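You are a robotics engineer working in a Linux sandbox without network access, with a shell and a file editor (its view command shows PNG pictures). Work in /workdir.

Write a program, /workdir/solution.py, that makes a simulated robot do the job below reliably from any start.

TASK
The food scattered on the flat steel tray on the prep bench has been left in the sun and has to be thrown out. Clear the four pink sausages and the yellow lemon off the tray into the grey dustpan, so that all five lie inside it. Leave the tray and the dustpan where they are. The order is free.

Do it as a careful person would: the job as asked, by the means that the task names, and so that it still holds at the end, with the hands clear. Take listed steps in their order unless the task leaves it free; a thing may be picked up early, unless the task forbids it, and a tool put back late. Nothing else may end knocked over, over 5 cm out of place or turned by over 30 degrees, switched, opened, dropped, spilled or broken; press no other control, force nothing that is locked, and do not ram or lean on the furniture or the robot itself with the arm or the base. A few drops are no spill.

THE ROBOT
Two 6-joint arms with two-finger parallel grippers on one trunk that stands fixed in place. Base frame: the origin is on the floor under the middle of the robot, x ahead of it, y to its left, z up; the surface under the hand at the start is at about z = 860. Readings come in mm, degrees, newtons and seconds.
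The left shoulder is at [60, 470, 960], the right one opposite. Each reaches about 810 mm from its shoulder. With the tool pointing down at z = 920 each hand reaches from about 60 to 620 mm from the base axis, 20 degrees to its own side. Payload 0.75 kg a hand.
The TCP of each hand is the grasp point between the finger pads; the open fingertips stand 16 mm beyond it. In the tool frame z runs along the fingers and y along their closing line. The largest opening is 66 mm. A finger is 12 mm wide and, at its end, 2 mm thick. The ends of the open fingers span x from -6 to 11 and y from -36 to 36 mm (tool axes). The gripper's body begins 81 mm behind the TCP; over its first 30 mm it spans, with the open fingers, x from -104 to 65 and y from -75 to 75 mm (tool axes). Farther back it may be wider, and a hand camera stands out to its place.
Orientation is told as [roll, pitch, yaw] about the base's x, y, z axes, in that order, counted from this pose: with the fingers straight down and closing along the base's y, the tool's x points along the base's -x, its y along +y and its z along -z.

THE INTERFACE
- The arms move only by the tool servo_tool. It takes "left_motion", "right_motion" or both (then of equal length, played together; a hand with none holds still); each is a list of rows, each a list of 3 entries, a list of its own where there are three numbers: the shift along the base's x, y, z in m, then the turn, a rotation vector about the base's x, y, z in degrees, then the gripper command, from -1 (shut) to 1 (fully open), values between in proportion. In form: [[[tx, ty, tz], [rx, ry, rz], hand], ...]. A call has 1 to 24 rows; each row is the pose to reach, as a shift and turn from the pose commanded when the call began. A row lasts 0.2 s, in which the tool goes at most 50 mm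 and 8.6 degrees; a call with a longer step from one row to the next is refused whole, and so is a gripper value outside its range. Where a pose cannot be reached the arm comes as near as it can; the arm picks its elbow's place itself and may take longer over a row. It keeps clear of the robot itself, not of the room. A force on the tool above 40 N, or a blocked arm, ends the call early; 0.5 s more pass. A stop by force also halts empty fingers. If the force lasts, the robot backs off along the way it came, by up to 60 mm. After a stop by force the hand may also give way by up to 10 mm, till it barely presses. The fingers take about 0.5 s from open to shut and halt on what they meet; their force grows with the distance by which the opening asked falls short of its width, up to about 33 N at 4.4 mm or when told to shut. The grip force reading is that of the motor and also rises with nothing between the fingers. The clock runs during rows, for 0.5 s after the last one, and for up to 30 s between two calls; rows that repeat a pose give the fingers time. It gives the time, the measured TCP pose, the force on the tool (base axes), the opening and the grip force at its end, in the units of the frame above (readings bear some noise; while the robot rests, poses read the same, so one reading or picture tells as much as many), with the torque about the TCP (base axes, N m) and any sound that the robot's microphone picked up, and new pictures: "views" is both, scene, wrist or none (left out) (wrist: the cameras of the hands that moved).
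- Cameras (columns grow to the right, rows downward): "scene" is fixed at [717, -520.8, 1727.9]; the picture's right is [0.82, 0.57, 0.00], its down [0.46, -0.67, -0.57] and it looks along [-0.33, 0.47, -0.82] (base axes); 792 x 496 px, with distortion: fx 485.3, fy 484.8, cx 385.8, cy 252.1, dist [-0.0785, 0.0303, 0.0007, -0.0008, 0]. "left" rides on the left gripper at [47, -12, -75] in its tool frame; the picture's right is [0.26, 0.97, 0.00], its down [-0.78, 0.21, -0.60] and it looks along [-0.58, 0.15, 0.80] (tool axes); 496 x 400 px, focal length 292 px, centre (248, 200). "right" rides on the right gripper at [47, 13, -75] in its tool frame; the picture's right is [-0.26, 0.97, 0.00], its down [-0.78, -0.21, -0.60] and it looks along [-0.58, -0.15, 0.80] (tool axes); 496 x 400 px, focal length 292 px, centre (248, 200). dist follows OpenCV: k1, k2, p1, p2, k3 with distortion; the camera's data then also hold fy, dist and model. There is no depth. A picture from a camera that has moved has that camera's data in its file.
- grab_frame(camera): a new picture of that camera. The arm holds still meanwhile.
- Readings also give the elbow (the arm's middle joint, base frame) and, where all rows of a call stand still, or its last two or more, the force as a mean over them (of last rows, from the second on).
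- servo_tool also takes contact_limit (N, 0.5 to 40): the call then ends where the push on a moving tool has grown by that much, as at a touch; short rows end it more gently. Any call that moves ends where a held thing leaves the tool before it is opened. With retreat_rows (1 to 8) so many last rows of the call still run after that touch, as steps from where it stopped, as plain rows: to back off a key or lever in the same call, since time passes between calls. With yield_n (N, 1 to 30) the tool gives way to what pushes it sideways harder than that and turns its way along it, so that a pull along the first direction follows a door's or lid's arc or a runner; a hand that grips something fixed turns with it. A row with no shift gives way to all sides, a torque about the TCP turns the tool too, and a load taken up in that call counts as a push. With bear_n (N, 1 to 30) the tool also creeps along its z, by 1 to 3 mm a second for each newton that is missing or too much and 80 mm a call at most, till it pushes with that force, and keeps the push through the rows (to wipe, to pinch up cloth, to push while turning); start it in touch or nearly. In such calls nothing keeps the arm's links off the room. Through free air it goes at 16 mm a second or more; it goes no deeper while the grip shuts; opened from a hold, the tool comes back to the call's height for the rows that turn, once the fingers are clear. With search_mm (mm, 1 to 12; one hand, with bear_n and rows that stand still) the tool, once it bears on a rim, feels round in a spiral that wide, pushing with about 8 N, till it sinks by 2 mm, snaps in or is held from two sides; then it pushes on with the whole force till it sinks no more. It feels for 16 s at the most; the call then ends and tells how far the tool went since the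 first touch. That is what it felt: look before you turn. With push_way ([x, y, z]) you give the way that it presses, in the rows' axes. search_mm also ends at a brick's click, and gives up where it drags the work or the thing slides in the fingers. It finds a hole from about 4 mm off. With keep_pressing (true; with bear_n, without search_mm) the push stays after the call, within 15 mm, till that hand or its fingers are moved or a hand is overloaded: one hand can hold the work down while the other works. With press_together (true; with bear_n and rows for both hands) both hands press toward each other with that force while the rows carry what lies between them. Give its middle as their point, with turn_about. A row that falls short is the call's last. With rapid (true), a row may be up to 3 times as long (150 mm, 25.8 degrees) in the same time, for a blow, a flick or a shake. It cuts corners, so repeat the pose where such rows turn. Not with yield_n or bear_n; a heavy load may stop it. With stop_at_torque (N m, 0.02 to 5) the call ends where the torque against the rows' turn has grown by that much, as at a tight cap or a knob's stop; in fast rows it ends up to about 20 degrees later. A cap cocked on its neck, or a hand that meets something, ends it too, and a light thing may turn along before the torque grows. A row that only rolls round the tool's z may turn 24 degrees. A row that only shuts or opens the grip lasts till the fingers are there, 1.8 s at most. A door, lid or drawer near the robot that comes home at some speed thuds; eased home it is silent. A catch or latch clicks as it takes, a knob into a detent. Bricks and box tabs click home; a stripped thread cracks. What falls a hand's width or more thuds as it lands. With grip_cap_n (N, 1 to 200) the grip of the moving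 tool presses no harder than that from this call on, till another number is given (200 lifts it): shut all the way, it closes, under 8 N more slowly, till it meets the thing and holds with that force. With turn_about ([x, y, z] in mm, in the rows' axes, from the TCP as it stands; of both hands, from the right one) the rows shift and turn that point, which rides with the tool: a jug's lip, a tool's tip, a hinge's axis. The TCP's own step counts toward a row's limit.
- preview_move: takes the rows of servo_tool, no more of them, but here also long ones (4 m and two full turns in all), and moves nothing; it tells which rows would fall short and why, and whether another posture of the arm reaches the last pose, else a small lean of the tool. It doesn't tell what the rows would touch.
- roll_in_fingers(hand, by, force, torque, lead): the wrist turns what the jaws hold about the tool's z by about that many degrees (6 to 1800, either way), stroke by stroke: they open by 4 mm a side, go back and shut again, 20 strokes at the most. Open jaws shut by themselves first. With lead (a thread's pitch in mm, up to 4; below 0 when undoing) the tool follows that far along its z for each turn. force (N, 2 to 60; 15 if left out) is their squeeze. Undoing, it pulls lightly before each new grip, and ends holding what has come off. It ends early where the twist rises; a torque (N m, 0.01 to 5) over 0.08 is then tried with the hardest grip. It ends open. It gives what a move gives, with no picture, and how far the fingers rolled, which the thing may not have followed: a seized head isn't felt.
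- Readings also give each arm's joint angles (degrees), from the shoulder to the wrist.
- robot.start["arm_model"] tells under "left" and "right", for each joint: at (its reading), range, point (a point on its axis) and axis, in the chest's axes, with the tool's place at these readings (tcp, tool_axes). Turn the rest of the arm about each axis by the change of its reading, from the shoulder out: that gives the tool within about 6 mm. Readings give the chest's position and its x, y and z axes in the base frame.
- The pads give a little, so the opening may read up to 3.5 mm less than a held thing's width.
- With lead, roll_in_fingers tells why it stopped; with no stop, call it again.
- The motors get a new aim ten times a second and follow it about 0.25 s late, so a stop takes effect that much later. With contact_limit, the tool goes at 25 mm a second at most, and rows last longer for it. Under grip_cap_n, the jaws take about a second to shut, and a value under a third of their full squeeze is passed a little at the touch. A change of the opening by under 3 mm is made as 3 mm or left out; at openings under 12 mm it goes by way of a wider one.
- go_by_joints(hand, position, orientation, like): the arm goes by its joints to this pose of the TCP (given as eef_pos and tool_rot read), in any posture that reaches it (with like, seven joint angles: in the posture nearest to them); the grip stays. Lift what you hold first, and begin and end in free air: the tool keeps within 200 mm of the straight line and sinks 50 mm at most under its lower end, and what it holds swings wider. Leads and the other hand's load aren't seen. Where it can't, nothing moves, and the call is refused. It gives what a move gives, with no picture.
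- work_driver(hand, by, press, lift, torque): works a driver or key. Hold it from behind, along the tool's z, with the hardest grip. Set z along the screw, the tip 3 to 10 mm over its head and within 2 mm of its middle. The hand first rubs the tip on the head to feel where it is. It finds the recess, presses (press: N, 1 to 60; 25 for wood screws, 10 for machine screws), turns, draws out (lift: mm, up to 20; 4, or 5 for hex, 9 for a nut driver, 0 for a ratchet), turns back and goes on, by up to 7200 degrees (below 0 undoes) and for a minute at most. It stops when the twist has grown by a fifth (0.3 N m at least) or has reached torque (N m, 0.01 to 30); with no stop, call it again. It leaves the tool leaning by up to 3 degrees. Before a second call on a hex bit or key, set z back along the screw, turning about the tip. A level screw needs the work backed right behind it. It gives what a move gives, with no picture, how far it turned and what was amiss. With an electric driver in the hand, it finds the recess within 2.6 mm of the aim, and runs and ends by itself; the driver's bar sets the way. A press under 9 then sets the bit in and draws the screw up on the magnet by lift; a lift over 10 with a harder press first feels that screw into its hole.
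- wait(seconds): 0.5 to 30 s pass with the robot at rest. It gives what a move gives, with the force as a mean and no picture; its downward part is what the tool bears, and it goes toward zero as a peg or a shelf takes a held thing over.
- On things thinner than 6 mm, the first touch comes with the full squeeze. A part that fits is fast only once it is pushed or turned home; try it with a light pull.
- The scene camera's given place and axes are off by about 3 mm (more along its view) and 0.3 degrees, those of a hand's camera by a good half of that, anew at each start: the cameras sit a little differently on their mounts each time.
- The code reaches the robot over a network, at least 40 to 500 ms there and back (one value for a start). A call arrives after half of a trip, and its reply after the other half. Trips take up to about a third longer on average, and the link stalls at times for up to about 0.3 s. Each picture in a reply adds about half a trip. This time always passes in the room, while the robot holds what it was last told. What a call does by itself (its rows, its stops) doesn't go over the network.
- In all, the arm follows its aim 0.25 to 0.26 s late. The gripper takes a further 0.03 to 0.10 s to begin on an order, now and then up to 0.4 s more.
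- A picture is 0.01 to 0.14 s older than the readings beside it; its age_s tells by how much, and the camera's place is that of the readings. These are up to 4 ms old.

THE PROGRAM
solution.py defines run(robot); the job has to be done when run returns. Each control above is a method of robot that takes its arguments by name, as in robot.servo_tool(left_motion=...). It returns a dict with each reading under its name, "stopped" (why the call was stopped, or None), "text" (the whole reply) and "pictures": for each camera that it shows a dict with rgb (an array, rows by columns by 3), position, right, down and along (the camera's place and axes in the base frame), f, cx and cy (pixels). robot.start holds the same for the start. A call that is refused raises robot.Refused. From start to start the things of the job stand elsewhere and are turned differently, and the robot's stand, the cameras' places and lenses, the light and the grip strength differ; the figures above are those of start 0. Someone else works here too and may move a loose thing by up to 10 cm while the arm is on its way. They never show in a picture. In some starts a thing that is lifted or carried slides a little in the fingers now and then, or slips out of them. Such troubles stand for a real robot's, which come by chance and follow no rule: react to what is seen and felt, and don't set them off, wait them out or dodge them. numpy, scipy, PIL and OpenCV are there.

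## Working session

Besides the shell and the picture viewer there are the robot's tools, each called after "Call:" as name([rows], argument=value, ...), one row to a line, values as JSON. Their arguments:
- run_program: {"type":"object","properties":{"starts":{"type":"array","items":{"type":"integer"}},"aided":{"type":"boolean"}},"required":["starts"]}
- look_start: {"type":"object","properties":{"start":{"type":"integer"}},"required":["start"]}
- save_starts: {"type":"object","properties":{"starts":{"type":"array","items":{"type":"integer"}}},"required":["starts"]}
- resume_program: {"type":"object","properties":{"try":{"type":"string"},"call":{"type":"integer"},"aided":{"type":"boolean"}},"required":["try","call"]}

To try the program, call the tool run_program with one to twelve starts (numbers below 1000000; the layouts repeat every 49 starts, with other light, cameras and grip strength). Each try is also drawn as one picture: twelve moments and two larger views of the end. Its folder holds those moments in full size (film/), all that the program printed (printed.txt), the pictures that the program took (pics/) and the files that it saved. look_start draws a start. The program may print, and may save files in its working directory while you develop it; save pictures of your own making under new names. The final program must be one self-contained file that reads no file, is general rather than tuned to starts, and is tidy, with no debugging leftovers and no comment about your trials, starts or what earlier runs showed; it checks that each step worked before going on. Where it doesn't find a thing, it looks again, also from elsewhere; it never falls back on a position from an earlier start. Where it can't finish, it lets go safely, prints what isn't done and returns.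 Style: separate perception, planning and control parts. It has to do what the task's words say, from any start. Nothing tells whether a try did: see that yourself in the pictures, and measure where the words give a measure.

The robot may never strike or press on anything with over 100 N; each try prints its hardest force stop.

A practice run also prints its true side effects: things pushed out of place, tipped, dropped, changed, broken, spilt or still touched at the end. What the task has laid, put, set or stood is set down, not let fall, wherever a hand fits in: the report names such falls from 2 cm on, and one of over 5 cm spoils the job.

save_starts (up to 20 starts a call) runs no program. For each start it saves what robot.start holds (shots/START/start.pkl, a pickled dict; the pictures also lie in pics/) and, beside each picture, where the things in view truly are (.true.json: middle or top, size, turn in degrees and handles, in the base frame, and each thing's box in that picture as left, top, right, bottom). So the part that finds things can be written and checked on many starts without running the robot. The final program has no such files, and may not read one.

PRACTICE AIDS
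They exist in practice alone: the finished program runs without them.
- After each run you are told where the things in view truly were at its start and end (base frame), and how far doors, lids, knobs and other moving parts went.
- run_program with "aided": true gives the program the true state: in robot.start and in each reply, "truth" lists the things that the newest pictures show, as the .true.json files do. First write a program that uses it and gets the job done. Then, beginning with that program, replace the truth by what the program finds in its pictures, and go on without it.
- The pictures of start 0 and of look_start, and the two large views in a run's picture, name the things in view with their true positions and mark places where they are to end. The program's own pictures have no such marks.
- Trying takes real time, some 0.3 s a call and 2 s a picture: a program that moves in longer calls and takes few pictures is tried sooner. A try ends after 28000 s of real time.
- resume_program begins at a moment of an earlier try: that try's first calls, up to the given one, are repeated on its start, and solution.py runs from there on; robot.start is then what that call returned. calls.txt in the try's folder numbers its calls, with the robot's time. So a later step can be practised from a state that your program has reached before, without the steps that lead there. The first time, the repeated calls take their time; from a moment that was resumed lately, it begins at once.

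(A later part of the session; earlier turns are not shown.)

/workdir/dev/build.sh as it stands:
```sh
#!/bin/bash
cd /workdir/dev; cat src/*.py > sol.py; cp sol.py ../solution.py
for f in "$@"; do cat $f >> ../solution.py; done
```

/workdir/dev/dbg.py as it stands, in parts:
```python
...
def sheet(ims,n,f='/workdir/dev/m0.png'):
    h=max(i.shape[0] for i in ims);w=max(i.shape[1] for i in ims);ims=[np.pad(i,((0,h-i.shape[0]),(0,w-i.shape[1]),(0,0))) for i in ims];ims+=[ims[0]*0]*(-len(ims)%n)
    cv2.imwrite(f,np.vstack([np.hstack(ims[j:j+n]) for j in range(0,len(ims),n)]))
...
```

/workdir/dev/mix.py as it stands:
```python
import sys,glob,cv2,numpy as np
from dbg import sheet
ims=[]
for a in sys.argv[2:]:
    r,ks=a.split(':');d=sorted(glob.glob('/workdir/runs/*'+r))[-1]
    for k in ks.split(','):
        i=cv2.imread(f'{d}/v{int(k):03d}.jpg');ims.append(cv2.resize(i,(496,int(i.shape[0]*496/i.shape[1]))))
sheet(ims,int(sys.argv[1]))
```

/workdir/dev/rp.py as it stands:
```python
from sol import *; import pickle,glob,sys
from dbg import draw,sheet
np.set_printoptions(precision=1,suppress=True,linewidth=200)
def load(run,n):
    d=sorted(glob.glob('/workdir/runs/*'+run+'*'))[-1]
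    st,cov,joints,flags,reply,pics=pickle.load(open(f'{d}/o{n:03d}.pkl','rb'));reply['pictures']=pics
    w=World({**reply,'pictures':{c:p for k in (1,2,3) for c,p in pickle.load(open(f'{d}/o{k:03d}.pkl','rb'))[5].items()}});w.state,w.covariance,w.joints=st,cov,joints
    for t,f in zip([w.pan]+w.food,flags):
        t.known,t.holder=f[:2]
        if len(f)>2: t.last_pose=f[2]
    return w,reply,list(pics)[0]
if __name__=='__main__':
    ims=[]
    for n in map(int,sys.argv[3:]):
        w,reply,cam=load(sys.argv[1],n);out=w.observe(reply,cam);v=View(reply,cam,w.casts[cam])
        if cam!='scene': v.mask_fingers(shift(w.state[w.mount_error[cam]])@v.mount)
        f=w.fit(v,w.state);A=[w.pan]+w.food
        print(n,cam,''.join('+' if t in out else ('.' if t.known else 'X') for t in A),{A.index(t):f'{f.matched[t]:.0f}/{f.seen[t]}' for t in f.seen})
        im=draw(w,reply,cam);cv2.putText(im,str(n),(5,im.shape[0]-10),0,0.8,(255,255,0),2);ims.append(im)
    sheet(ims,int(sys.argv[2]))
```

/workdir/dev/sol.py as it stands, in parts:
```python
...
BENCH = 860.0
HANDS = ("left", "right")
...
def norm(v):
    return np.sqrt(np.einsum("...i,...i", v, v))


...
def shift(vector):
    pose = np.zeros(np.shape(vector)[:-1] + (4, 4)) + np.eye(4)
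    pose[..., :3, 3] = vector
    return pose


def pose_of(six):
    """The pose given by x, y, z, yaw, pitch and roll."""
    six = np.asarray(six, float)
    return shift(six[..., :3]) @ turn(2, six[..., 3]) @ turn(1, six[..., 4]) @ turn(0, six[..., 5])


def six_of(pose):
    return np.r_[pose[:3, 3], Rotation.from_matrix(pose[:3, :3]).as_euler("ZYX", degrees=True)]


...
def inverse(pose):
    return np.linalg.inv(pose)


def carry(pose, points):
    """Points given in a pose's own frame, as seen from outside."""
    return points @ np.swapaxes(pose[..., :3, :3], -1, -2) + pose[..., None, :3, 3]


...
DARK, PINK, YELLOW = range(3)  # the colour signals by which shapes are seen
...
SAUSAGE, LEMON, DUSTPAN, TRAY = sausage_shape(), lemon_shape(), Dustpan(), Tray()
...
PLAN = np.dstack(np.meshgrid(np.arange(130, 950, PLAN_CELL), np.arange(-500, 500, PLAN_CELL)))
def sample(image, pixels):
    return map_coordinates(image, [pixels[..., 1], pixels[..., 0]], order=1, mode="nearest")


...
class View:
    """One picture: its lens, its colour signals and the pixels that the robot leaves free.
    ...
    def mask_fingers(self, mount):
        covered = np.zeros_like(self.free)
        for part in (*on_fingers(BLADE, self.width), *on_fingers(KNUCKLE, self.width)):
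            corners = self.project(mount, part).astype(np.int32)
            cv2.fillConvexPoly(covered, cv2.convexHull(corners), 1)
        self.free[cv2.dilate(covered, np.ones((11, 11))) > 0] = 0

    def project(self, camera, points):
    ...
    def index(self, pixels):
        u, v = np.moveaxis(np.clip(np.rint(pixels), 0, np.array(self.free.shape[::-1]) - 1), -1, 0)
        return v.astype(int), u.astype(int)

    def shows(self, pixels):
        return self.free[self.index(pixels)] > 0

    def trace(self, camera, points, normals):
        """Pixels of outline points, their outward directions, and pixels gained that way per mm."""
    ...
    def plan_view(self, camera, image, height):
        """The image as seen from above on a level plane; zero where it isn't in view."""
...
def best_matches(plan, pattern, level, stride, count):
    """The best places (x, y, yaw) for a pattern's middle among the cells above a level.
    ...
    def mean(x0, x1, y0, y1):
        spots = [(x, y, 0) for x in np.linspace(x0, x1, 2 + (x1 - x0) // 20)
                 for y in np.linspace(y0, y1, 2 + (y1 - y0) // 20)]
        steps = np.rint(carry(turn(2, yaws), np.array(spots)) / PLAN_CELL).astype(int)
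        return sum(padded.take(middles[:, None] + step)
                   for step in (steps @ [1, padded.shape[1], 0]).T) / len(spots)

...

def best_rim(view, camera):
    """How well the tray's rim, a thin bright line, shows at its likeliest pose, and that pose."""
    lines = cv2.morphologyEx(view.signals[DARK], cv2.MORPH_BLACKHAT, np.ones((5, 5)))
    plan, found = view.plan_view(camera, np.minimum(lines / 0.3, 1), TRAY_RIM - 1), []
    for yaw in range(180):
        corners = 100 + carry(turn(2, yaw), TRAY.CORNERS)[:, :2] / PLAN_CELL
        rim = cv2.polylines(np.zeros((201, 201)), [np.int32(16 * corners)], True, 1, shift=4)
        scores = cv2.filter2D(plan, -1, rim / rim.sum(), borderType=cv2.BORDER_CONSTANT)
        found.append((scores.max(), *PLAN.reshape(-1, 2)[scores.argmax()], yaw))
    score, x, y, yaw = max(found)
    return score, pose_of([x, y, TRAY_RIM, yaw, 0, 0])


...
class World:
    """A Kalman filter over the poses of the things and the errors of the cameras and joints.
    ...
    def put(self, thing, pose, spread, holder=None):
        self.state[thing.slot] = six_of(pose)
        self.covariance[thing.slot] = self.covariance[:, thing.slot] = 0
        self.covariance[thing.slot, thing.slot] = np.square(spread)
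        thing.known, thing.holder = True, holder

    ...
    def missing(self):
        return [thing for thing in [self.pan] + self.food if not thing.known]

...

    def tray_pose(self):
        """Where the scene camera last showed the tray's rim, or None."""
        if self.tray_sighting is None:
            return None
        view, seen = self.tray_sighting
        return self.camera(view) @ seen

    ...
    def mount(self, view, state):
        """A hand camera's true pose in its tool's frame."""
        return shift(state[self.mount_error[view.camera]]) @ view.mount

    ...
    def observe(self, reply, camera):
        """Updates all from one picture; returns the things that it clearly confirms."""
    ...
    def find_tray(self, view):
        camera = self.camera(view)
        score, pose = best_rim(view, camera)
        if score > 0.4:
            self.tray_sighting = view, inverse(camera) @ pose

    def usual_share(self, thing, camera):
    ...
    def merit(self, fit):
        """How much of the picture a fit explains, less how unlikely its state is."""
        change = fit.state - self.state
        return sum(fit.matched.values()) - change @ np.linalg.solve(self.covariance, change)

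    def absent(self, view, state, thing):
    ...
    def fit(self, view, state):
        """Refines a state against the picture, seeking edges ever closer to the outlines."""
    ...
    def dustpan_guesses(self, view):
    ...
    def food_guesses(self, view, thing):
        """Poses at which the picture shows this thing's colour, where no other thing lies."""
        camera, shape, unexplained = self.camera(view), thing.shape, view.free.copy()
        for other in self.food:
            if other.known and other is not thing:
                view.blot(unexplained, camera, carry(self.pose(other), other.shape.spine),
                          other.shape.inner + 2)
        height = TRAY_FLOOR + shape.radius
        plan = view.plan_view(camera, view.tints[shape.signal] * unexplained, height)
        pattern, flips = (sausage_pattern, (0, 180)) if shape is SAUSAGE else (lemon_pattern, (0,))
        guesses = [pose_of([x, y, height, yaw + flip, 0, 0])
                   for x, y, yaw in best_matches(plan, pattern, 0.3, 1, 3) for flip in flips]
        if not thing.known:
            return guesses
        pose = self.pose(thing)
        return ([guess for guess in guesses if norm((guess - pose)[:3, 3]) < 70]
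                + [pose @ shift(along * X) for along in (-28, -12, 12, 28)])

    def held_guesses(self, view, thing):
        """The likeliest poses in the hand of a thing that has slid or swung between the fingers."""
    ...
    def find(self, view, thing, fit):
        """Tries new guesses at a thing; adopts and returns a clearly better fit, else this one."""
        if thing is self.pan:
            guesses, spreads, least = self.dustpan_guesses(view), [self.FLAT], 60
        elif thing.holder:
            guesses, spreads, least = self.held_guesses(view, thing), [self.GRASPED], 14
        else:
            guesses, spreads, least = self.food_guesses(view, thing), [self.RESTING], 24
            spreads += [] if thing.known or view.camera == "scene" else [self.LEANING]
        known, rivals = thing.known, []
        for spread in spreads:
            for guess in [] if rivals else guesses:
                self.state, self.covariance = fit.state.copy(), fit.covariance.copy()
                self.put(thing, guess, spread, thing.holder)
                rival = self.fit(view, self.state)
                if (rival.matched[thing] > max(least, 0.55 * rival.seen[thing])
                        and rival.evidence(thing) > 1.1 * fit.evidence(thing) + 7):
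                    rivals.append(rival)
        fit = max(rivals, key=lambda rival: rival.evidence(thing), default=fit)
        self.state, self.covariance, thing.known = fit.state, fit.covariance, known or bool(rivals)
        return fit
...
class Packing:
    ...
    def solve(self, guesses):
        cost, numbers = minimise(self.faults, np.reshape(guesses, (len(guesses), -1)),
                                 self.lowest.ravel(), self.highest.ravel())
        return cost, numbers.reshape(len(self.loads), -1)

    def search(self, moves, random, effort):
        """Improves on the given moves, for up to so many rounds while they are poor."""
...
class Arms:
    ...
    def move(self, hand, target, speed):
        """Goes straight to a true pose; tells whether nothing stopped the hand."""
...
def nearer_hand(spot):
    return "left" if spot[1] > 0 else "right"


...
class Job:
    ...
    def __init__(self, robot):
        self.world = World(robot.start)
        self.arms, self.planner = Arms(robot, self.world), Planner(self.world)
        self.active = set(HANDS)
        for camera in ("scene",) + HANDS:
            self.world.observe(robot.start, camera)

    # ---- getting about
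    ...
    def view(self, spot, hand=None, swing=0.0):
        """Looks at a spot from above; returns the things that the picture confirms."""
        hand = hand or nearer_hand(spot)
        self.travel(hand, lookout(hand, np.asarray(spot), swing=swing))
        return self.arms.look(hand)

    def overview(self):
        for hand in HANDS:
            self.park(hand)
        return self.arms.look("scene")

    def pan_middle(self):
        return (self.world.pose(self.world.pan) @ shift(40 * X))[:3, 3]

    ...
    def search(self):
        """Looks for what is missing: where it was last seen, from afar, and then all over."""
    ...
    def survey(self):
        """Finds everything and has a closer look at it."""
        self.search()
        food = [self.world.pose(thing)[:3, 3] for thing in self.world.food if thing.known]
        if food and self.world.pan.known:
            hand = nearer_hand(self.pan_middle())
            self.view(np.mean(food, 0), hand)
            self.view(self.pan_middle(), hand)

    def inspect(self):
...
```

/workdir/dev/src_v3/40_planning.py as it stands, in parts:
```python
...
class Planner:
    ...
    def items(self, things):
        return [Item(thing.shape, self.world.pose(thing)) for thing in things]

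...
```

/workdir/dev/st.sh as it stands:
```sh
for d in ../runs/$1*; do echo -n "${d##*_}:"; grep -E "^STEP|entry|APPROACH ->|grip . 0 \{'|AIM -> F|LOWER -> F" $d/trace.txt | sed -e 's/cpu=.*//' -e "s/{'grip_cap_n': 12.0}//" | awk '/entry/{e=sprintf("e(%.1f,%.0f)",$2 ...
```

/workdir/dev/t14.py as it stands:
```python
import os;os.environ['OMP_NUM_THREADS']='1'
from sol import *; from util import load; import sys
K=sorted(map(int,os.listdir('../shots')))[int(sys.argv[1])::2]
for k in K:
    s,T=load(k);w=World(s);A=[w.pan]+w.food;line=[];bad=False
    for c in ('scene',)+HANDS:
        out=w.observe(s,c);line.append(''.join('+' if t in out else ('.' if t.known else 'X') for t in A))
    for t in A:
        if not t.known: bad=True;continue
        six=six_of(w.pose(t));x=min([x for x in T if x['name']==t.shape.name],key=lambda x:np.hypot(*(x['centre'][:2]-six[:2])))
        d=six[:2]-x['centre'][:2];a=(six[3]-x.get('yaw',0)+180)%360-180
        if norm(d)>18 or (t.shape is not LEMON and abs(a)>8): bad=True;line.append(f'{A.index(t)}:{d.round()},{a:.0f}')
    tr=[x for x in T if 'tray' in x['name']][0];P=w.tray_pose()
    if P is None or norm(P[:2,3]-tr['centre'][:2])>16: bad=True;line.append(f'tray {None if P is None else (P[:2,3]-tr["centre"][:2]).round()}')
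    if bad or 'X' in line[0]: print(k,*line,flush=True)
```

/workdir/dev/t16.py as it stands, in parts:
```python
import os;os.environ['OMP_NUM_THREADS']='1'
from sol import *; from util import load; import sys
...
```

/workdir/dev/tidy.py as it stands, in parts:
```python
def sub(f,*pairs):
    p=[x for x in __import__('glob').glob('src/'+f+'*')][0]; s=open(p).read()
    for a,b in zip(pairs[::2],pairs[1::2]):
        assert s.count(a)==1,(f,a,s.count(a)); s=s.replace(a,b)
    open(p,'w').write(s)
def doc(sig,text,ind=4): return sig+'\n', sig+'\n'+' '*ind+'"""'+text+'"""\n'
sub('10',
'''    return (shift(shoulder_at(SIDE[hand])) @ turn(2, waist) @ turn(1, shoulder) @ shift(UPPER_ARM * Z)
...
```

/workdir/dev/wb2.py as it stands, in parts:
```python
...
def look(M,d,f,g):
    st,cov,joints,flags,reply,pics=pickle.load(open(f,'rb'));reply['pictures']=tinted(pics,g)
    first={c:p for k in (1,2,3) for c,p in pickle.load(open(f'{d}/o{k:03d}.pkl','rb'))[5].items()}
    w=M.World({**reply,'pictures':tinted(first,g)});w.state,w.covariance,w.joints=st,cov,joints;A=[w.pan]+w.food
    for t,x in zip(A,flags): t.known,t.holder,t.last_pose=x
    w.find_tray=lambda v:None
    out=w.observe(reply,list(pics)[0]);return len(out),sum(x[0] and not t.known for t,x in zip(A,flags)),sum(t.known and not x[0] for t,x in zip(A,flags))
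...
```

```bash
cd /workdir/dev; cp sol.py sol_old.py; python3 - <<'EOF'
exec(open('tidy.py').read().split("sub('10'")[0])
sub('30',
'''def best_rim(view, camera):
    """How well the tray's rim, a thin bright line, shows at its likeliest pose, and that pose."""
''','''def best_rim(view, camera, near):
    """How well the tray's rim, a thin bright line, shows around a spot, and its likeliest pose."""
''',
'''    for yaw in range(180):
''','''    allowed = norm(PLAN - near[:2]) < 150
    for yaw in range(180):
''',
'scores = cv2.filter2D(plan, -1, rim / rim.sum(), borderType=cv2.BORDER_CONSTANT)','scores = allowed * cv2.filter2D(plan, -1, rim / rim.sum(), borderType=cv2.BORDER_CONSTANT)',
'''        camera = self.camera(view)
        score, pose = best_rim(view, camera)
        if score > 0.4:
            self.tray_sighting = view, inverse(camera) @ pose
''','''        """Looks for the tray where it last was or, the first time, around the food."""
        camera = self.camera(view)
        near = self.tray_pose()[:3, 3] if self.tray_sighting else self.food_middle()
        if near is not None:
            score, pose = best_rim(view, camera, near)
            if score > 0.4:
                self.tray_sighting = view, inverse(camera) @ pose
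''',
'''    def tray_pose(self):
''','''    def food_middle(self):
        """The middle of the food found so far, or None."""
        spots = [self.pose(thing)[:3, 3] for thing in self.food if thing.known]
        return np.mean(spots, 0) if spots else None

    def tray_pose(self):
''',
'''        return sum(fit.matched.values()) - change @ np.linalg.solve(self.covariance, change)
''','''        explained = 1.3 * sum(fit.matched.values()) - 0.3 * sum(fit.seen.values())
        return explained - change @ np.linalg.solve(self.covariance, change)
''',
'best_matches(plan, pattern, 0.3, 1, 3)','best_matches(plan, pattern, 0.3, 1, 4)',
'''            guesses, spreads, least = self.dustpan_guesses(view), [self.FLAT], 60
        elif thing.holder:
            guesses, spreads, least = self.held_guesses(view, thing), [self.GRASPED], 14
        else:
            guesses, spreads, least = self.food_guesses(view, thing), [self.RESTING], 24
            spreads += [] if thing.known or view.camera == "scene" else [self.LEANING]
''','''            guesses, spreads, least = self.dustpan_guesses(view), [self.FLAT], 60
        elif thing.holder:
            guesses, spreads, least = self.held_guesses(view, thing), [self.GRASPED], 14
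        elif view.camera == "scene":
            guesses, spreads, least, share = self.food_guesses(view, thing), [self.RESTING], 17, 0.4
        else:
            guesses, spreads, least = self.food_guesses(view, thing), [self.RESTING], 24
            spreads += [] if thing.known else [self.LEANING]
''',
'''        if thing is self.pan:
            guesses, spreads''','''        share = 0.55
        if thing is self.pan:
            guesses, spreads''',
'max(least, 0.55 * rival.seen[thing])','max(least, share * rival.seen[thing])')
sub('60',
'''        for camera in ("scene",) + HANDS:
            self.world.observe(robot.start, camera)
''','''        self.world.observe(robot.start, "scene")
''',
'''        """Finds everything and has a closer look at it."""
        self.search()
        food = [self.world.pose(thing)[:3, 3] for thing in self.world.food if thing.known]
        if food and self.world.pan.known:
            hand = nearer_hand(self.pan_middle())
            self.view(np.mean(food, 0), hand)
            self.view(self.pan_middle(), hand)
''','''        """Finds everything, and lets each hand take its bearings from a full view of the food."""
        world = self.world
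        if world.missing():
            self.overview()
        for hand in HANDS:
            if world.food_middle() is not None:
                self.view(world.food_middle(), hand)
        self.search()
        if world.pan.known:
            self.view(self.pan_middle())
''')
EOF
./build.sh; sed -i "s/for c in ('scene',)+HANDS:/for c in ('scene',):/" t14.py; python3 t14.py 0 > a.txt & python3 t14.py 1 > b.txt; wait; sort -n a.txt b.txt
```

```text
3 ++++++ 2:[-134.   10.],-89 3:[-132.   -6.],89
6 X++++X
10 +++++X
19 ++++XX
20 +++++X
21 +++++X
28 +++++X
120 X+++++
148 +++++X tray None
151 +++++X
156 X+++++
158 +++++X
163 +++++X
165 +++++X
172 ++++++ 1:[20.  2.],28
202 +++++X
215 ++++XX tray None
217 +++++X
221 ++++XX
```

```bash
cd /workdir/dev; cat > wb3.py <<'EOF'
from wb2 import *
for run in sys.argv[1:]:
    for d in sorted(glob.glob('/workdir/runs/'+run)):
        F=sorted(glob.glob(d+'/o*.pkl'))[3:110:2];R=np.array([[look(M,d,f,np.ones(3)) for M in (sol_old,sol)] for f in F])
        print(d[-12:],*R.sum(0),[f[-7:-4] for f,r in zip(F,R) if r[1,0]<r[0,0] or r[1,1]>r[0,1]],flush=True)
EOF
ls ../runs | tr '\n' ' ' | sed 's/_start/:/g' | cut -c300-; echo; timeout 560 python3 wb3.py '017*' > a.txt & timeout 560 python3 wb3.py '019*' '026_start12[13]' > b.txt; wait; cat a.txt b.txt; ./build.sh trace.py
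```

```text
017:75 018:56 018:60 018:71 019:51 019:57 019:71 019:75 020:51 020:64 020:68 020:73 021:52 021:72 021:74 021:76 022:52 022:72 022:74 022:76 022:77 022:78 023:100 023:102 023:104 023:107 023:98 024:100 024:102 024:104 024:107 024:98 025:104 025:109 025:111 025:113 025:115 026:118 026:120 026:121 026:123 

/017_start51 [78  0  0] [78  0  0] []
/017_start57 [83  2  0] [83  2  0] []
/017_start71 [92  0  5] [92  0  5] []
/017_start75 [98  2  1] [98  2  1] []
/019_start51 [98  1  3] [98  1  3] []
/019_start57 [108   0   1] [108   0   1] []
/019_start71 [80  0  0] [80  0  0] []
/019_start75 [76  2  1] [76  2  1] []
026_start121 [122   0   4] [123   0   5] []
026_start123 [105   0   2] [107   0   4] []
```

Call:
run_program(starts=[120,207,3,172,215,162], aided=true)

```text
start 120: the program ran to its end; ended at 324 s after 188 calls; force stops 0; side effects: none; picture: runs/030_start120/film.png
truly, at the start (base frame, mm): lemon middle [340.0, 35.0, 892.0], turned 0.0 degrees; dustpan middle [635.0, 21.0, 892.0], turned 91.0 degrees; sausage middle [350.0, -90.0, 876.0], turned 2.0 degrees; sausage middle [360.0, -30.0, 876.0], turned -2.0 degrees; sausage middle [345.0, 95.0, 876.0], turned 2.0 degrees; sausage middle [350.0, 150.0, 876.0], turned 0.0 degrees; steel tray middle [350.0, 30.0, 870.0], turned -90.0 degrees; potato middle [370.0, 330.0, 886.0], turned 0.0 degrees
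truly, at the end (base frame, mm): lemon middle [558.0, 102.0, 893.0], turned -29.0 degrees; dustpan middle [635.0, 21.0, 892.0], turned 91.0 degrees; sausage middle [638.0, 99.0, 876.0], turned -44.0 degrees; sausage middle [577.0, 28.0, 876.0], turned -20.0 degrees; sausage middle [654.0, 35.0, 876.0], turned -25.0 degrees; sausage middle [696.0, 96.0, 876.0], turned -45.0 degrees; potato middle [370.0, 330.0, 886.0], turned 0.0 degrees; steel tray middle [350.0, 30.0, 870.0], turned -90.0 degrees; berry bowl middle [570.0, 535.0, 894.0], turned -90.0 degrees; small enamel baking dish middle [625.0, 375.0, 890.0], turned 0.0 degrees
truly, parts that move: middle bench drawer slides from 0 (shut) to 360 (open) mm: 0 at the start, 0 to 0 on the way, 0 at the end; dial turns from 0 (shut) to 355 (open) degrees: 0 at the start, 0 to 0 on the way, 0 at the end
The four sausages and the lemon lie in the dustpan.

start 207: the program ran to its end; ended at 216 s after 176 calls; force stops 0; side effects: none; picture: runs/030_start207/film.png
truly, at the start (base frame, mm): lemon middle [340.0, 85.0, 892.0], turned 0.0 degrees; dustpan middle [648.0, -10.0, 892.0], turned 94.0 degrees; sausage middle [350.0, -40.0, 876.0], turned 2.0 degrees; sausage middle [360.0, 20.0, 876.0], turned -2.0 degrees; sausage middle [345.0, 145.0, 876.0], turned 2.0 degrees; sausage middle [350.0, 200.0, 876.0], turned 0.0 degrees; potato middle [370.0, 380.0, 886.0], turned 0.0 degrees; steel tray middle [350.0, 80.0, 870.0], turned -90.0 degrees; small enamel baking dish middle [625.0, 425.0, 890.0], turned 0.0 degrees; berry bowl middle [570.0, 585.0, 894.0], turned -90.0 degrees
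truly, at the end (base frame, mm): lemon middle [576.0, 6.0, 892.0], turned -31.0 degrees; dustpan middle [646.0, -11.0, 892.0], turned 94.0 degrees; sausage middle [627.0, 60.0, 876.0], turned -54.0 degrees; sausage middle [579.0, 61.0, 876.0], turned -39.0 degrees; sausage middle [676.0, 37.0, 876.0], turned -66.0 degrees; sausage middle [706.0, 72.0, 876.0], turned -43.0 degrees; potato middle [370.0, 380.0, 886.0], turned 0.0 degrees; steel tray middle [350.0, 80.0, 870.0], turned -90.0 degrees; igniter button middle [500.0, -500.0, 812.0], slid to -0.0 (shut 0.0, open 6.0)
truly, parts that move: igniter button slides from 0 (shut) to 6 (open) mm: -0 at the start, -0 to -0 on the way, -0 at the end; dial turns from 0 (shut) to 355 (open) degrees: 0 at the start, 0 to 0 on the way, 0 at the end
The four sausages and the lemon lie in the dustpan.

start 3: the program ran to its end; ended at 301 s after 184 calls; force stops 0; side effects: none; picture: runs/030_start3/film.png
truly, at the start (base frame, mm): lemon middle [340.0, 35.0, 892.0], turned 0.0 degrees; dustpan middle [640.0, -69.0, 892.0], turned 89.0 degrees; sausage middle [350.0, -90.0, 876.0], turned 2.0 degrees; sausage middle [360.0, -30.0, 876.0], turned -2.0 degrees; sausage middle [345.0, 95.0, 876.0], turned 2.0 degrees; sausage middle [350.0, 150.0, 876.0], turned 0.0 degrees; steel tray middle [350.0, 30.0, 870.0], turned -90.0 degrees; potato middle [370.0, 330.0, 886.0], turned 0.0 degrees
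truly, at the end (base frame, mm): lemon middle [565.0, 6.0, 893.0], turned 61.0 degrees; dustpan middle [640.0, -69.0, 892.0], turned 89.0 degrees; sausage middle [627.0, -43.0, 876.0], turned 53.0 degrees; sausage middle [665.0, -41.0, 876.0], turned 52.0 degrees; sausage middle [591.0, -39.0, 876.0], turned 53.0 degrees; sausage middle [667.0, 29.0, 877.0], turned -13.0 degrees; potato middle [370.0, 330.0, 886.0], turned 0.0 degrees; steel tray middle [350.0, 30.0, 870.0], turned -90.0 degrees; berry bowl middle [570.0, 535.0, 894.0], turned -90.0 degrees; small enamel baking dish middle [625.0, 375.0, 890.0], turned 0.0 degrees; igniter button middle [500.0, -550.0, 812.0], slid to -0.0 (shut 0.0, open 6.0)
truly, parts that move: right bench drawer slides from 0 (shut) to 360 (open) mm: 0 at the start, 0 to 0 on the way, 0 at the end; middle bench drawer slides from 0 (shut) to 360 (open) mm: 0 at the start, 0 to 0 on the way, 0 at the end; dial turns from 0 (shut) to 355 (open) degrees: 0 at the start, 0 to 0 on the way, 0 at the end; igniter button slides from 0 (shut) to 6 (open) mm: -0 at the start, -0 to -0 on the way, -0 at the end
The four sausages and the lemon lie in the dustpan.

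start 172: the program ran to its end; ended at 323 s after 185 calls; force stops 0; side effects: none; picture: runs/030_start172/film.png
truly, at the start (base frame, mm): lemon middle [340.0, 35.0, 892.0], turned 0.0 degrees; dustpan middle [662.0, 95.0, 892.0], turned -97.0 degrees; sausage middle [350.0, -90.0, 876.0], turned 2.0 degrees; sausage middle [360.0, -30.0, 876.0], turned -2.0 degrees; sausage middle [345.0, 95.0, 876.0], turned 2.0 degrees; sausage middle [350.0, 150.0, 876.0], turned 0.0 degrees; steel tray middle [350.0, 30.0, 870.0], turned -90.0 degrees; potato middle [370.0, 330.0, 886.0], turned 0.0 degrees
truly, at the end (base frame, mm): lemon middle [572.0, 16.0, 892.0], turned -53.0 degrees; dustpan middle [661.0, 95.0, 892.0], turned -97.0 degrees; sausage middle [676.0, 5.0, 876.0], turned 8.0 degrees; sausage middle [633.0, 77.0, 876.0], turned -55.0 degrees; sausage middle [593.0, 78.0, 876.0], turned 129.0 degrees; sausage middle [701.0, 62.0, 876.0], turned -39.0 degrees; potato middle [370.0, 330.0, 886.0], turned 0.0 degrees; steel tray middle [350.0, 30.0, 870.0], turned -90.0 degrees; berry bowl middle [570.0, 535.0, 894.0], turned -90.0 degrees; small enamel baking dish middle [625.0, 375.0, 890.0], turned 0.0 degrees
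truly, parts that move: dial turns from 0 (shut) to 355 (open) degrees: 0 at the start, 0 to 0 on the way, 0 at the end
The four sausages and the lemon lie in the dustpan.

start 215: the program ran to its end; ended at 339 s after 188 calls; force stops 0; side effects: none; picture: runs/030_start215/film.png
truly, at the start (base frame, mm): lemon middle [340.0, -65.0, 892.0], turned 0.0 degrees; dustpan middle [675.0, -107.0, 892.0], turned 84.0 degrees; sausage middle [350.0, -190.0, 876.0], turned 2.0 degrees; sausage middle [360.0, -130.0, 876.0], turned -2.0 degrees; sausage middle [345.0, -5.0, 876.0], turned 2.0 degrees; sausage middle [350.0, 50.0, 876.0], turned 0.0 degrees; steel tray middle [350.0, -70.0, 870.0], turned -90.0 degrees; potato middle [370.0, 230.0, 886.0], turned 0.0 degrees
truly, at the end (base frame, mm): lemon middle [623.0, -99.0, 892.0], turned 44.0 degrees; dustpan middle [675.0, -107.0, 892.0], turned 84.0 degrees; sausage middle [712.0, -36.0, 876.0], turned 25.0 degrees; sausage middle [690.0, -90.0, 876.0], turned 40.0 degrees; sausage middle [623.0, -33.0, 876.0], turned 14.0 degrees; sausage middle [644.0, -2.0, 877.0], turned 3.0 degrees; potato middle [370.0, 230.0, 886.0], turned 0.0 degrees; steel tray middle [350.0, -70.0, 870.0], turned -90.0 degrees; berry bowl middle [570.0, 435.0, 894.0], turned -90.0 degrees
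truly, parts that move: middle bench drawer slides from 0 (shut) to 360 (open) mm: 0 at the start, 0 to 0 on the way, 0 at the end; dial turns from 0 (shut) to 355 (open) degrees: 0 at the start, 0 to 0 on the way, 0 at the end
The four sausages and the lemon lie in the dustpan.

start 162: the program ran to its end; ended at 325 s after 177 calls; force stops 0; side effects: none; picture: runs/030_start162/film.png
truly, at the start (base frame, mm): lemon middle [390.0, -15.0, 892.0], turned 0.0 degrees; dustpan middle [709.0, -145.0, 892.0], turned 87.0 degrees; sausage middle [400.0, -140.0, 876.0], turned 2.0 degrees; sausage middle [410.0, -80.0, 876.0], turned -2.0 degrees; sausage middle [395.0, 45.0, 876.0], turned 2.0 degrees; sausage middle [400.0, 100.0, 876.0], turned 0.0 degrees; steel tray middle [400.0, -20.0, 870.0], turned -90.0 degrees; potato middle [420.0, 280.0, 886.0], turned 0.0 degrees
truly, at the end (base frame, mm): lemon middle [636.0, -106.0, 892.0], turned 15.0 degrees; dustpan middle [709.0, -145.0, 892.0], turned 87.0 degrees; sausage middle [676.0, -61.0, 876.0], turned -4.0 degrees; sausage middle [659.0, -27.0, 877.0], turned -3.0 degrees; sausage middle [747.0, -91.0, 876.0], turned 23.0 degrees; sausage middle [699.0, -146.0, 876.0], turned 4.0 degrees; potato middle [420.0, 280.0, 886.0], turned 0.0 degrees; serving spoon middle [380.0, 700.0, 871.0], turned -90.0 degrees; steel tray middle [400.0, -20.0, 870.0], turned -90.0 degrees
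truly, parts that move: dial turns from 0 (shut) to 355 (open) degrees: 0 at the start, 0 to 0 on the way, 0 at the end
The four sausages and the lemon lie in the dustpan.
```

```bash
cd /workdir/dev; python3 mv.py 030; ./st.sh 030; for d in ../runs/030*; do echo -n "${d##*_}"; sed '/^STEP/q' $d/trace.txt | awk '/look/{printf " %s%s:%s",$2,substr($3,1,1),$6} /vs truth/{t=$0} END{print "\n   ",t}'; done; python3 mix.py 4 030_start207:3,4 030_start3:2,3 030_start172:2,3 030_start120:3,4
```

```text
030_start120 13-14:s(0,3,0)
030_start162 23-24:s(1,3,1) 29-30:s*(-3,6,-21) 49-50:s(1,3,1)
030_start172 10-11:s(1,3,0) 16-17:s*(6,2,-20) 23-24:s(0,3,0) 42-43:s(-2,-2,0) 55-56:s*(1,7,-18) 68-69:l*(-3,-11,-10)
030_start207
030_start215 43-44:s*(2,-7,-11) 69-70:l*(13,-11,-17)
030_start3 12-13:s(0,3,1)
start120: | l s4  23.5 | l s3  23.5 | l s2  23.8 | l s1  23.3 | l l0  54.6
start162: | r s4  23.2 | r s2  22.6 | r s3  22.9 | r s1  23.2 | r l0  54.9
start172: | l s1  23.0 | l s4  23.0 | l s2  23.6 | r s3  23.4 | l l0  54.5
start207: | l s2  23.1 | l s1  23.1 | l s3  23.3 | l s4  22.7 | l l0  55.0
start215: | r s1  22.7 | r s2  23.8 | l s3  23.0 | r s4  23.5 | r l0  54.3
start3: | r s1  22.3 | r s2  MISS | r s2 e(0.0,34) 23.0 | l s3  23.7 | r s4  23.7 | r l0  55.2
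start120 1s:X+++++ 2s:X+++++ 3l:X+++++ 4r:X+++++ 5s:X+++++ 6r:++++.. 7l:+.....
         vs truth 0:-0,5,-0,0 1:-0,4,0,0 2:0,2,0,0 3:-0,3,0,0 4:-1,3,0,0 5:-1,2,0,0
start162 1s:++++++ 2l:++++++ 3r:++++++ 4r:+.....
         vs truth 0:8,-1,0,-0 1:5,1,1,2 2:6,-0,-1,1 3:6,0,-0,1 4:6,0,-1,0 5:6,-0,0,-0
start172 1s:++++++ 2l:++++++ 3r:++++++ 4l:+.....
         vs truth 0:9,1,0,-0 1:11,-0,0,2 2:10,-0,-0,0 3:10,-1,-0,1 4:10,-1,-0,1 5:10,-0,-0,0
start207 1s:++++++ 2l:++++++ 3r:++++++ 4l:+.....
         vs truth 0:-0,-0,-0,-1 1:7,1,1,-5 2:2,0,1,-1 3:2,1,-1,-1 4:2,0,0,-1 5:2,0,-0,-0
start215 1s:++++XX 2s:+...+X 3l:++++++ 4r:++++++ 5r:+.....
         vs truth 0:-4,-4,-0,0 1:3,-5,1,-4 2:-4,-5,1,-0 3:-3,-6,1,-0 4:-2,-6,0,-0 5:-4,-5,1,0
start3 1s:++++++ 2l:++..++ 3r:++..++ 4l:+++.++ 5r:++++++ 6r:+.....
         vs truth 0:-2,-1,0,0 1:-2,-0,0,-1 2:-2,-1,1,0 4:-3,-1,0,0 5:-3,-1,0,0
```

View /workdir/dev/m0.png

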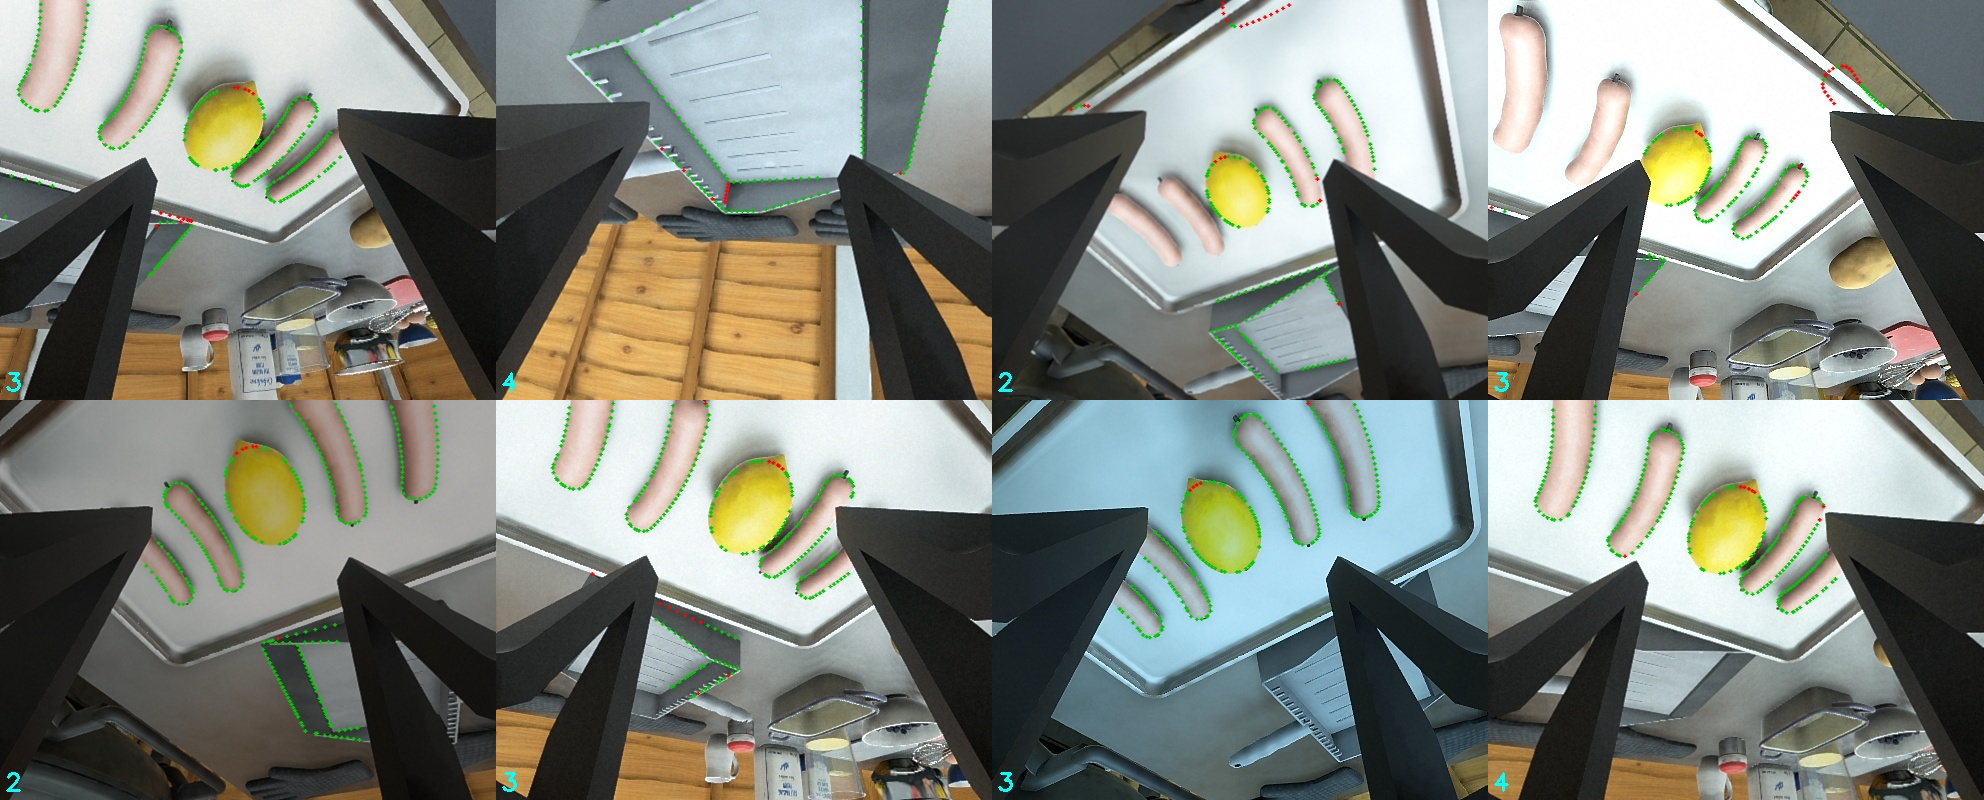

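```bash
cd /workdir/dev; grep -nE "^  look|^STEP|^VIEW|APPROACH ->|vs truth" ../runs/030_start3/trace.txt | sed -n '8,15p;40,62p' | cut -c1-130; python3 mix.py 3 030_start3:1,4,5,20,21,22
cat > t17.py <<'EOF'
import os;os.environ['OMP_NUM_THREADS']='1'
from sol import *; from util import load; import sys
np.set_printoptions(precision=1,suppress=True,linewidth=200)
for k in sys.argv[1:]:
    s,T=load(k);w=World(s);v=View(s,'scene',w.casts['scene']);x=[x for x in T if x['name']=='dustpan'][0];st,cov=w.state.copy(),w.covariance.copy();o=[]
    for g in w.dustpan_guesses(v)+[pose_of([*x['centre'][:2],BENCH,x['yaw'],0,0])]:
        w.state,w.covariance=st.copy(),cov.copy();w.put(w.pan,g,w.FLAT);f=w.fit(v,w.state);six=six_of(g)
        o.append(f"({six[0]-x['centre'][0]:.0f},{six[1]-x['centre'][1]:.0f},{(six[3]-x['yaw']+180)%360-180:.0f}){f.matched[w.pan]:.0f}/{f.seen[w.pan]}")
    print(k,*o)
EOF
python3 t17.py 6 120 156
```

```text
12:     vs truth 0:2,1,-0,0 1:3,1,-0,-1 4:1,1,0,1 5:2,0,0,0
13:VIEW [216.2 158.4 876. ] verify
16:  look 4 left t=22 cpu=1.9 +++.++ [-0.5  0.4 -1.  -0.  -0.2  0.2]
17:     vs truth 0:2,1,-0,0 1:1,1,-0,-2 2:1,-0,0,0 4:0,0,0,0 5:1,0,0,0
18:VIEW [216.7 -97.7 875.8] verify
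21:  look 5 right t=30 cpu=1.3 ++++++ [ 1.1  0.1  0.4 -0.6 -0.4 -0.2]
22:     vs truth 0:-1,0,0,0 1:-0,1,0,-0 2:-0,0,0,0 4:-1,0,0,0 5:-1,0,0,0
23:VIEW [639.8 -28.7 860. ] survey
79:  look 17 right t=89 cpu=0.2 +.+... [ 0.4 -1.3  0.2  0.1 -0.1 -0. ]
81:     vs truth 0:-3,-1,0,0 1:-2,0,0,-2 2:-1,-1,0,1 4:-4,-1,0,1 5:-7,-2,1,-0
85:  look 18 right t=93 cpu=0.2 +.+... [ 0.  -0.2  0.2  0.  -0.   0. ]
87:     vs truth 0:-3,-1,0,0 1:-2,0,0,-2 2:-1,-2,-0,1 4:-4,-1,0,1 5:-7,-2,1,-0
93:VIEW [663.7 -40.1 891.5] deliver
95:  look 19 right t=102 cpu=0.1 +.+... [ 0.2  0.7  0.3  0.1 -0.1  0. ]
96:     vs truth 0:-3,-1,0,0 1:-2,1,0,-2 2:-2,-1,0,-0 4:-4,-1,1,1 5:-7,-2,1,-0
99:STEP right sausage 2 0 at [201.5 -71.3 870.5  91.2   0.2  -0.6]  cpu=7
106:  look 20 right t=112 cpu=1.8 ...+.. [-0.8 -0.7 -0.4 -0.2  0.   0.2]
107:     vs truth 0:-3,-1,0,0 1:-3,2,0,-1 2:-2,-1,0,-0 3:-2,3,-1,1 4:-3,-1,1,1 5:-5,-2,1,0
108:APPROACH -> False
111:STEP right sausage 2 0 at [348.  -87.2 875.5   3.2   0.2  -0.1]  cpu=11
118:  look 21 right t=128 cpu=0.2 .+.+.. [ 0.1  1.1  0.1  0.2 -0.1  0. ]
119:     vs truth 0:-4,-1,0,0 1:-4,1,0,-2 2:-2,-1,0,-0 3:-2,0,0,0 4:-3,-1,1,1 5:-5,-2,1,0
122:  look 22 right t=130 cpu=0.2 ...+.. [ 0.1  0.   0.1  0.  -0.  -0. ]
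123:     vs truth 0:-4,-1,0,0 1:-4,0,0,-1 2:-2,-1,0,-0 3:-2,1,1,0 4:-3,-1,1,1 5:-5,-2,1,0
126:  look 23 right t=132 cpu=0.2 ...+.. [ 0.   0.  -0.2  0.  -0.   0. ]
127:     vs truth 0:-4,-1,0,0 1:-4,0,0,-1 2:-2,-1,0,-0 3:-3,1,1,0 4:-3,-1,1,1 5:-5,-2,1,0
130:  look 24 right t=133 cpu=0.1 ...+.. [ 0.   0.  -0.1 -0.  -0.   0. ]
131:     vs truth 0:-4,-1,0,0 1:-4,0,0,-1 2:-2,-1,0,-0 3:-3,1,1,0 4:-3,-1,1,1 5:-5,-2,1,0
134:  look 25 right t=135 cpu=0.1 ...+.. [-0. -0.  0. -0.  0.  0.]
135:     vs truth 0:-4,-1,0,0 1:-4,0,0,-1 2:-2,-1,0,-0 3:-3,1,1,0 4:-3,-1,1,1 5:-5,-2,1,0
138:  look 26 right t=136 cpu=0.1 ...+.. [ 0. -0.  0. -0. -0. -0.]
6 (-15,-1,1)65/133 (-96,297,180)19/96 (-319,33,91)48/188 (-624,1,-90)25/123 (-321,-118,90)43/189 (-624,-94,-90)24/102 (-323,-117,90)43/189 (-624,4,-92)25/123 (-320,-117,88)43/190 (-624,-56,-90)24/110 (0,0,0)109/126
120 (-29,4,-1)73/138 (-30,298,179)43/93 (-631,94,-91)23/105 (-330,90,89)37/156 (-330,-55,89)39/191 (-631,-15,-92)25/136 (-631,5,-92)24/140 (-330,89,90)36/154 (-330,-56,89)39/191 (-630,-80,-91)23/123 (0,0,0)100/130
156 (-665,-18,-79)25/141 (-360,66,102)37/153 (-665,-16,-79)25/141 (-360,-81,102)33/187 (-665,-19,-79)25/140 (-360,-79,100)39/188 (-665,23,-80)25/134 (-360,67,101)38/151 (-665,-30,-79)25/145 (-360,-82,101)38/190 (0,0,0)124/139
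```

View /workdir/dev/m0.png

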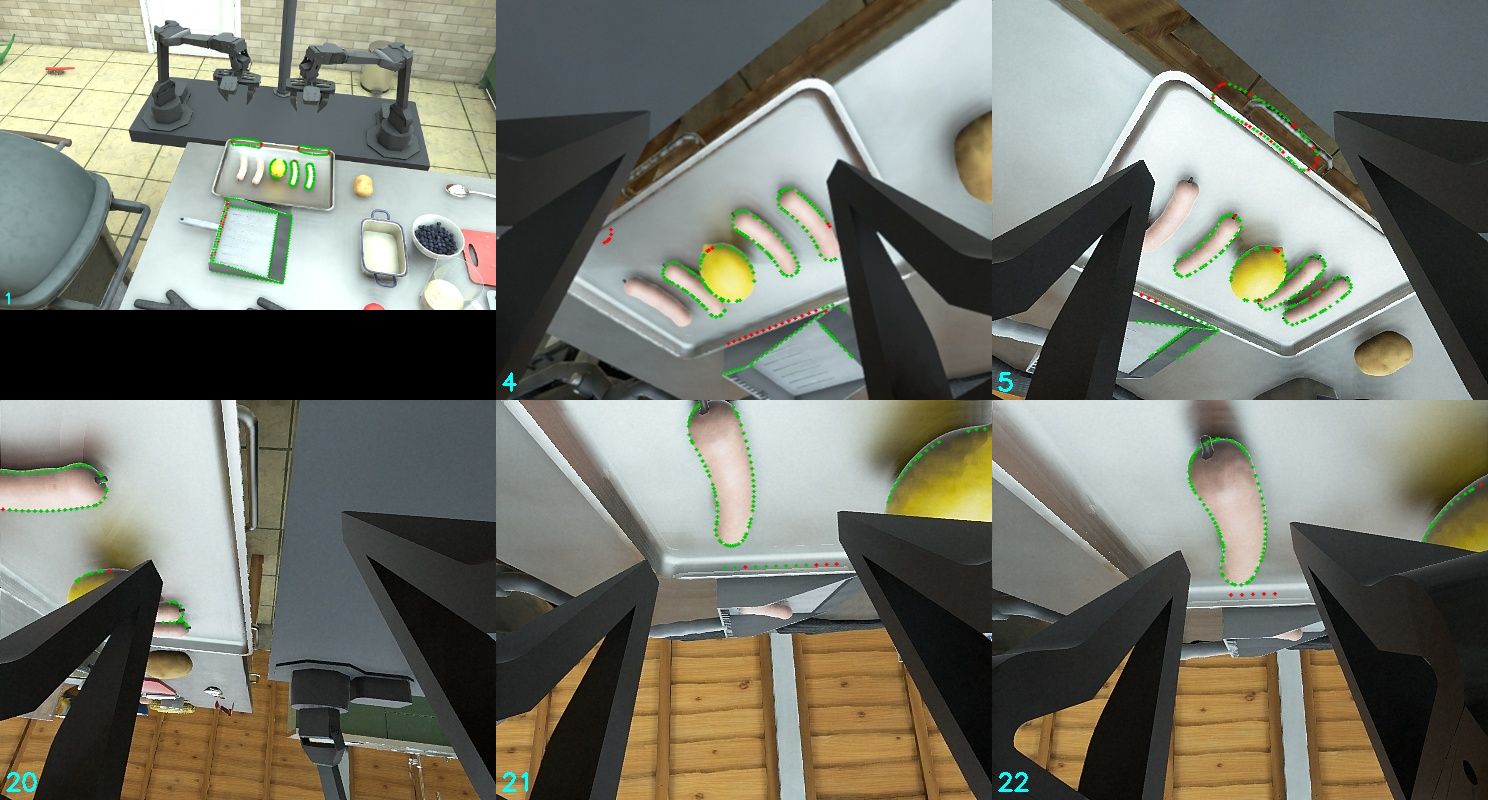

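```bash
cd /workdir/dev; cat > t18.py <<'EOF'
# tint along the core of confirmed food in hand views
import os;os.environ['OMP_NUM_THREADS']='1'
from sol import *; import pickle,glob,re
from rp import load
np.set_printoptions(precision=2,suppress=True,linewidth=200)
R=[]
for d in sorted(glob.glob('../runs/030*')+glob.glob('../runs/026*')+glob.glob('../runs/025*')+glob.glob('../runs/024*')):
    L=open(d+'/trace.txt').read();N=[int(n) for n in re.findall(r'VIEW [^\n]*\n(?:  move[^\n]*\n)+  look (\d+)',L)][:9]
    for n in N:
        w,r,c=load(d.split('/')[-1],n);out=w.observe(r,c);v=View(r,c,w.casts[c]);v.mask_fingers(w.mount(v,w.state))
        for t in out:
            if t is not w.pan:
                px=v.project(w.camera(v),carry(w.pose(t),t.shape.core));x=sample(v.tints[t.shape.signal],px[v.shows(px)])
                R.append([t.shape is LEMON,len(x),x.mean() if len(x) else 0])
                if len(x)>2 and x.mean()<0.35: print(d[-12:],n,w.food.index(t),w.pose(t)[:3,3].round(),x)
R=np.array(R)
for l in (0,1): print(l,(R[:,0]==l).sum(),np.percentile(R[(R[:,0]==l)&(R[:,1]>2),2],[0,1,5,20,50]))
EOF
cat > t19.py <<'EOF'
import os;os.environ['OMP_NUM_THREADS']='1'
from sol import *; from util import load
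out={}
for k in sorted(map(int,os.listdir('../shots'))):
    s,T=load(k);w=World(s);v=View(s,'scene',w.casts['scene']);x=[x for x in T if x['name']=='dustpan'][0]
    lip=(pose_of([*x['centre'][:2],BENCH,x['yaw'],0,0])@shift(DUSTPAN.LIP_MIDDLE))[:2,3]
    dark=np.clip(v.signals[DARK]-np.median(v.signals[DARK]),-2,2);plan=v.plan_view(v.given,dark,BENCH+3)
    for b in (0.15,0.25,0.35):
        def pat(mean):
            l=np.minimum(mean(-14,14,-108,-10),mean(-14,14,10,108));a=np.maximum(mean(-42,-30,-95,95),mean(30,42,-95,95))
            return l-0.7*a-b*(mean(-14,14,-148,-132)+mean(-14,14,132,148))
        M=best_matches(plan,pat,-0.5,3,20);r=[i for i,m in enumerate(M) if norm(lip-m[:2])<55]
        if not r or r[0]>1: out.setdefault(b,[]).append(f'{k}:{r[0] if r else None}')
for b,o in out.items(): print(b,*o)
EOF
python3 t18.py > a.txt & python3 t19.py > b.txt; wait; cat a.txt b.txt
```

```text
024_start104 4 1 [349. 146. 876.] [0.   0.   0.02 0.   0.2 ]
024_start104 4 3 [344.  91. 876.] [1.   0.46 0.25 0.24 0.28 0.12 0.01]
024_start104 12 1 [348.  93. 876.] [0.57 0.   0.   0.   0.   0.   0.  ]
024_start104 12 2 [363. -32. 876.] [0.24 0.35 0.69 0.   0.  ]
/024_start98 10 2 [ 347. -192.  875.] [0.17 0.35 0.51]
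025_start104 4 1 [349. 146. 876.] [0.   0.   0.05 0.02 0.09]
025_start104 12 4 [354. 203. 876.] [1.   0.   0.   0.   0.07 0.07 0.35]
0.15 6:None 23:None 120:13 156:5 197:3
0.25 6:None 23:None 120:14
0.35 6:None 23:None 120:18Traceback (most recent call last):
  File "/workdir/dev/t18.py", line 10, in <module>
    w,r,c=load(d.split('/')[-1],n);out=w.observe(r,c);v=View(r,c,w.casts[c]);v.mask_fingers(w.mount(v,w.state))
                                       ~~~~~~~~~^^^^^
  File "/workdir/dev/sol.py", line 690, in observe
    view = View(reply, camera, self.casts[camera])
                               ~~~~~~~~~~^^^^^^^^
KeyError: 'right'
```

```bash
cd /workdir/dev; python3 - <<'EOF'
s=open('rp.py').read()
s=s.replace("for k in (1,2,3) for c,p","for k in (5,4,3,2,1) for c,p");open('rp.py','w').write(s)
s=open('wb2.py').read()
s=s.replace("for k in (1,2,3) for c,p","for k in (5,4,3,2,1) for c,p");open('wb2.py','w').write(s)
EOF
cat > t20.py <<'EOF'
from rp import *
ims=[]
for a in sys.argv[1:]:
    run,n=a.split(':');w,r,c=load(run,int(n));v=View(r,c,w.casts[c]);rgb=r['pictures'][c]['rgb'][...,::-1]
    g=lambda x:cv2.cvtColor((np.clip(x,0,1)*255).astype(np.uint8),cv2.COLOR_GRAY2BGR)
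    ims+=[rgb.copy(),g(v.signals[PINK]/2),g(v.tints[PINK])];print(w.casts[c])
sheet(ims,3)
EOF
python3 t20.py 024_start104:4 024_start104:12 030_start3:5
```

```text
[-0.1  0. ]
[-0.1  0. ]
[-0. -0.]
```

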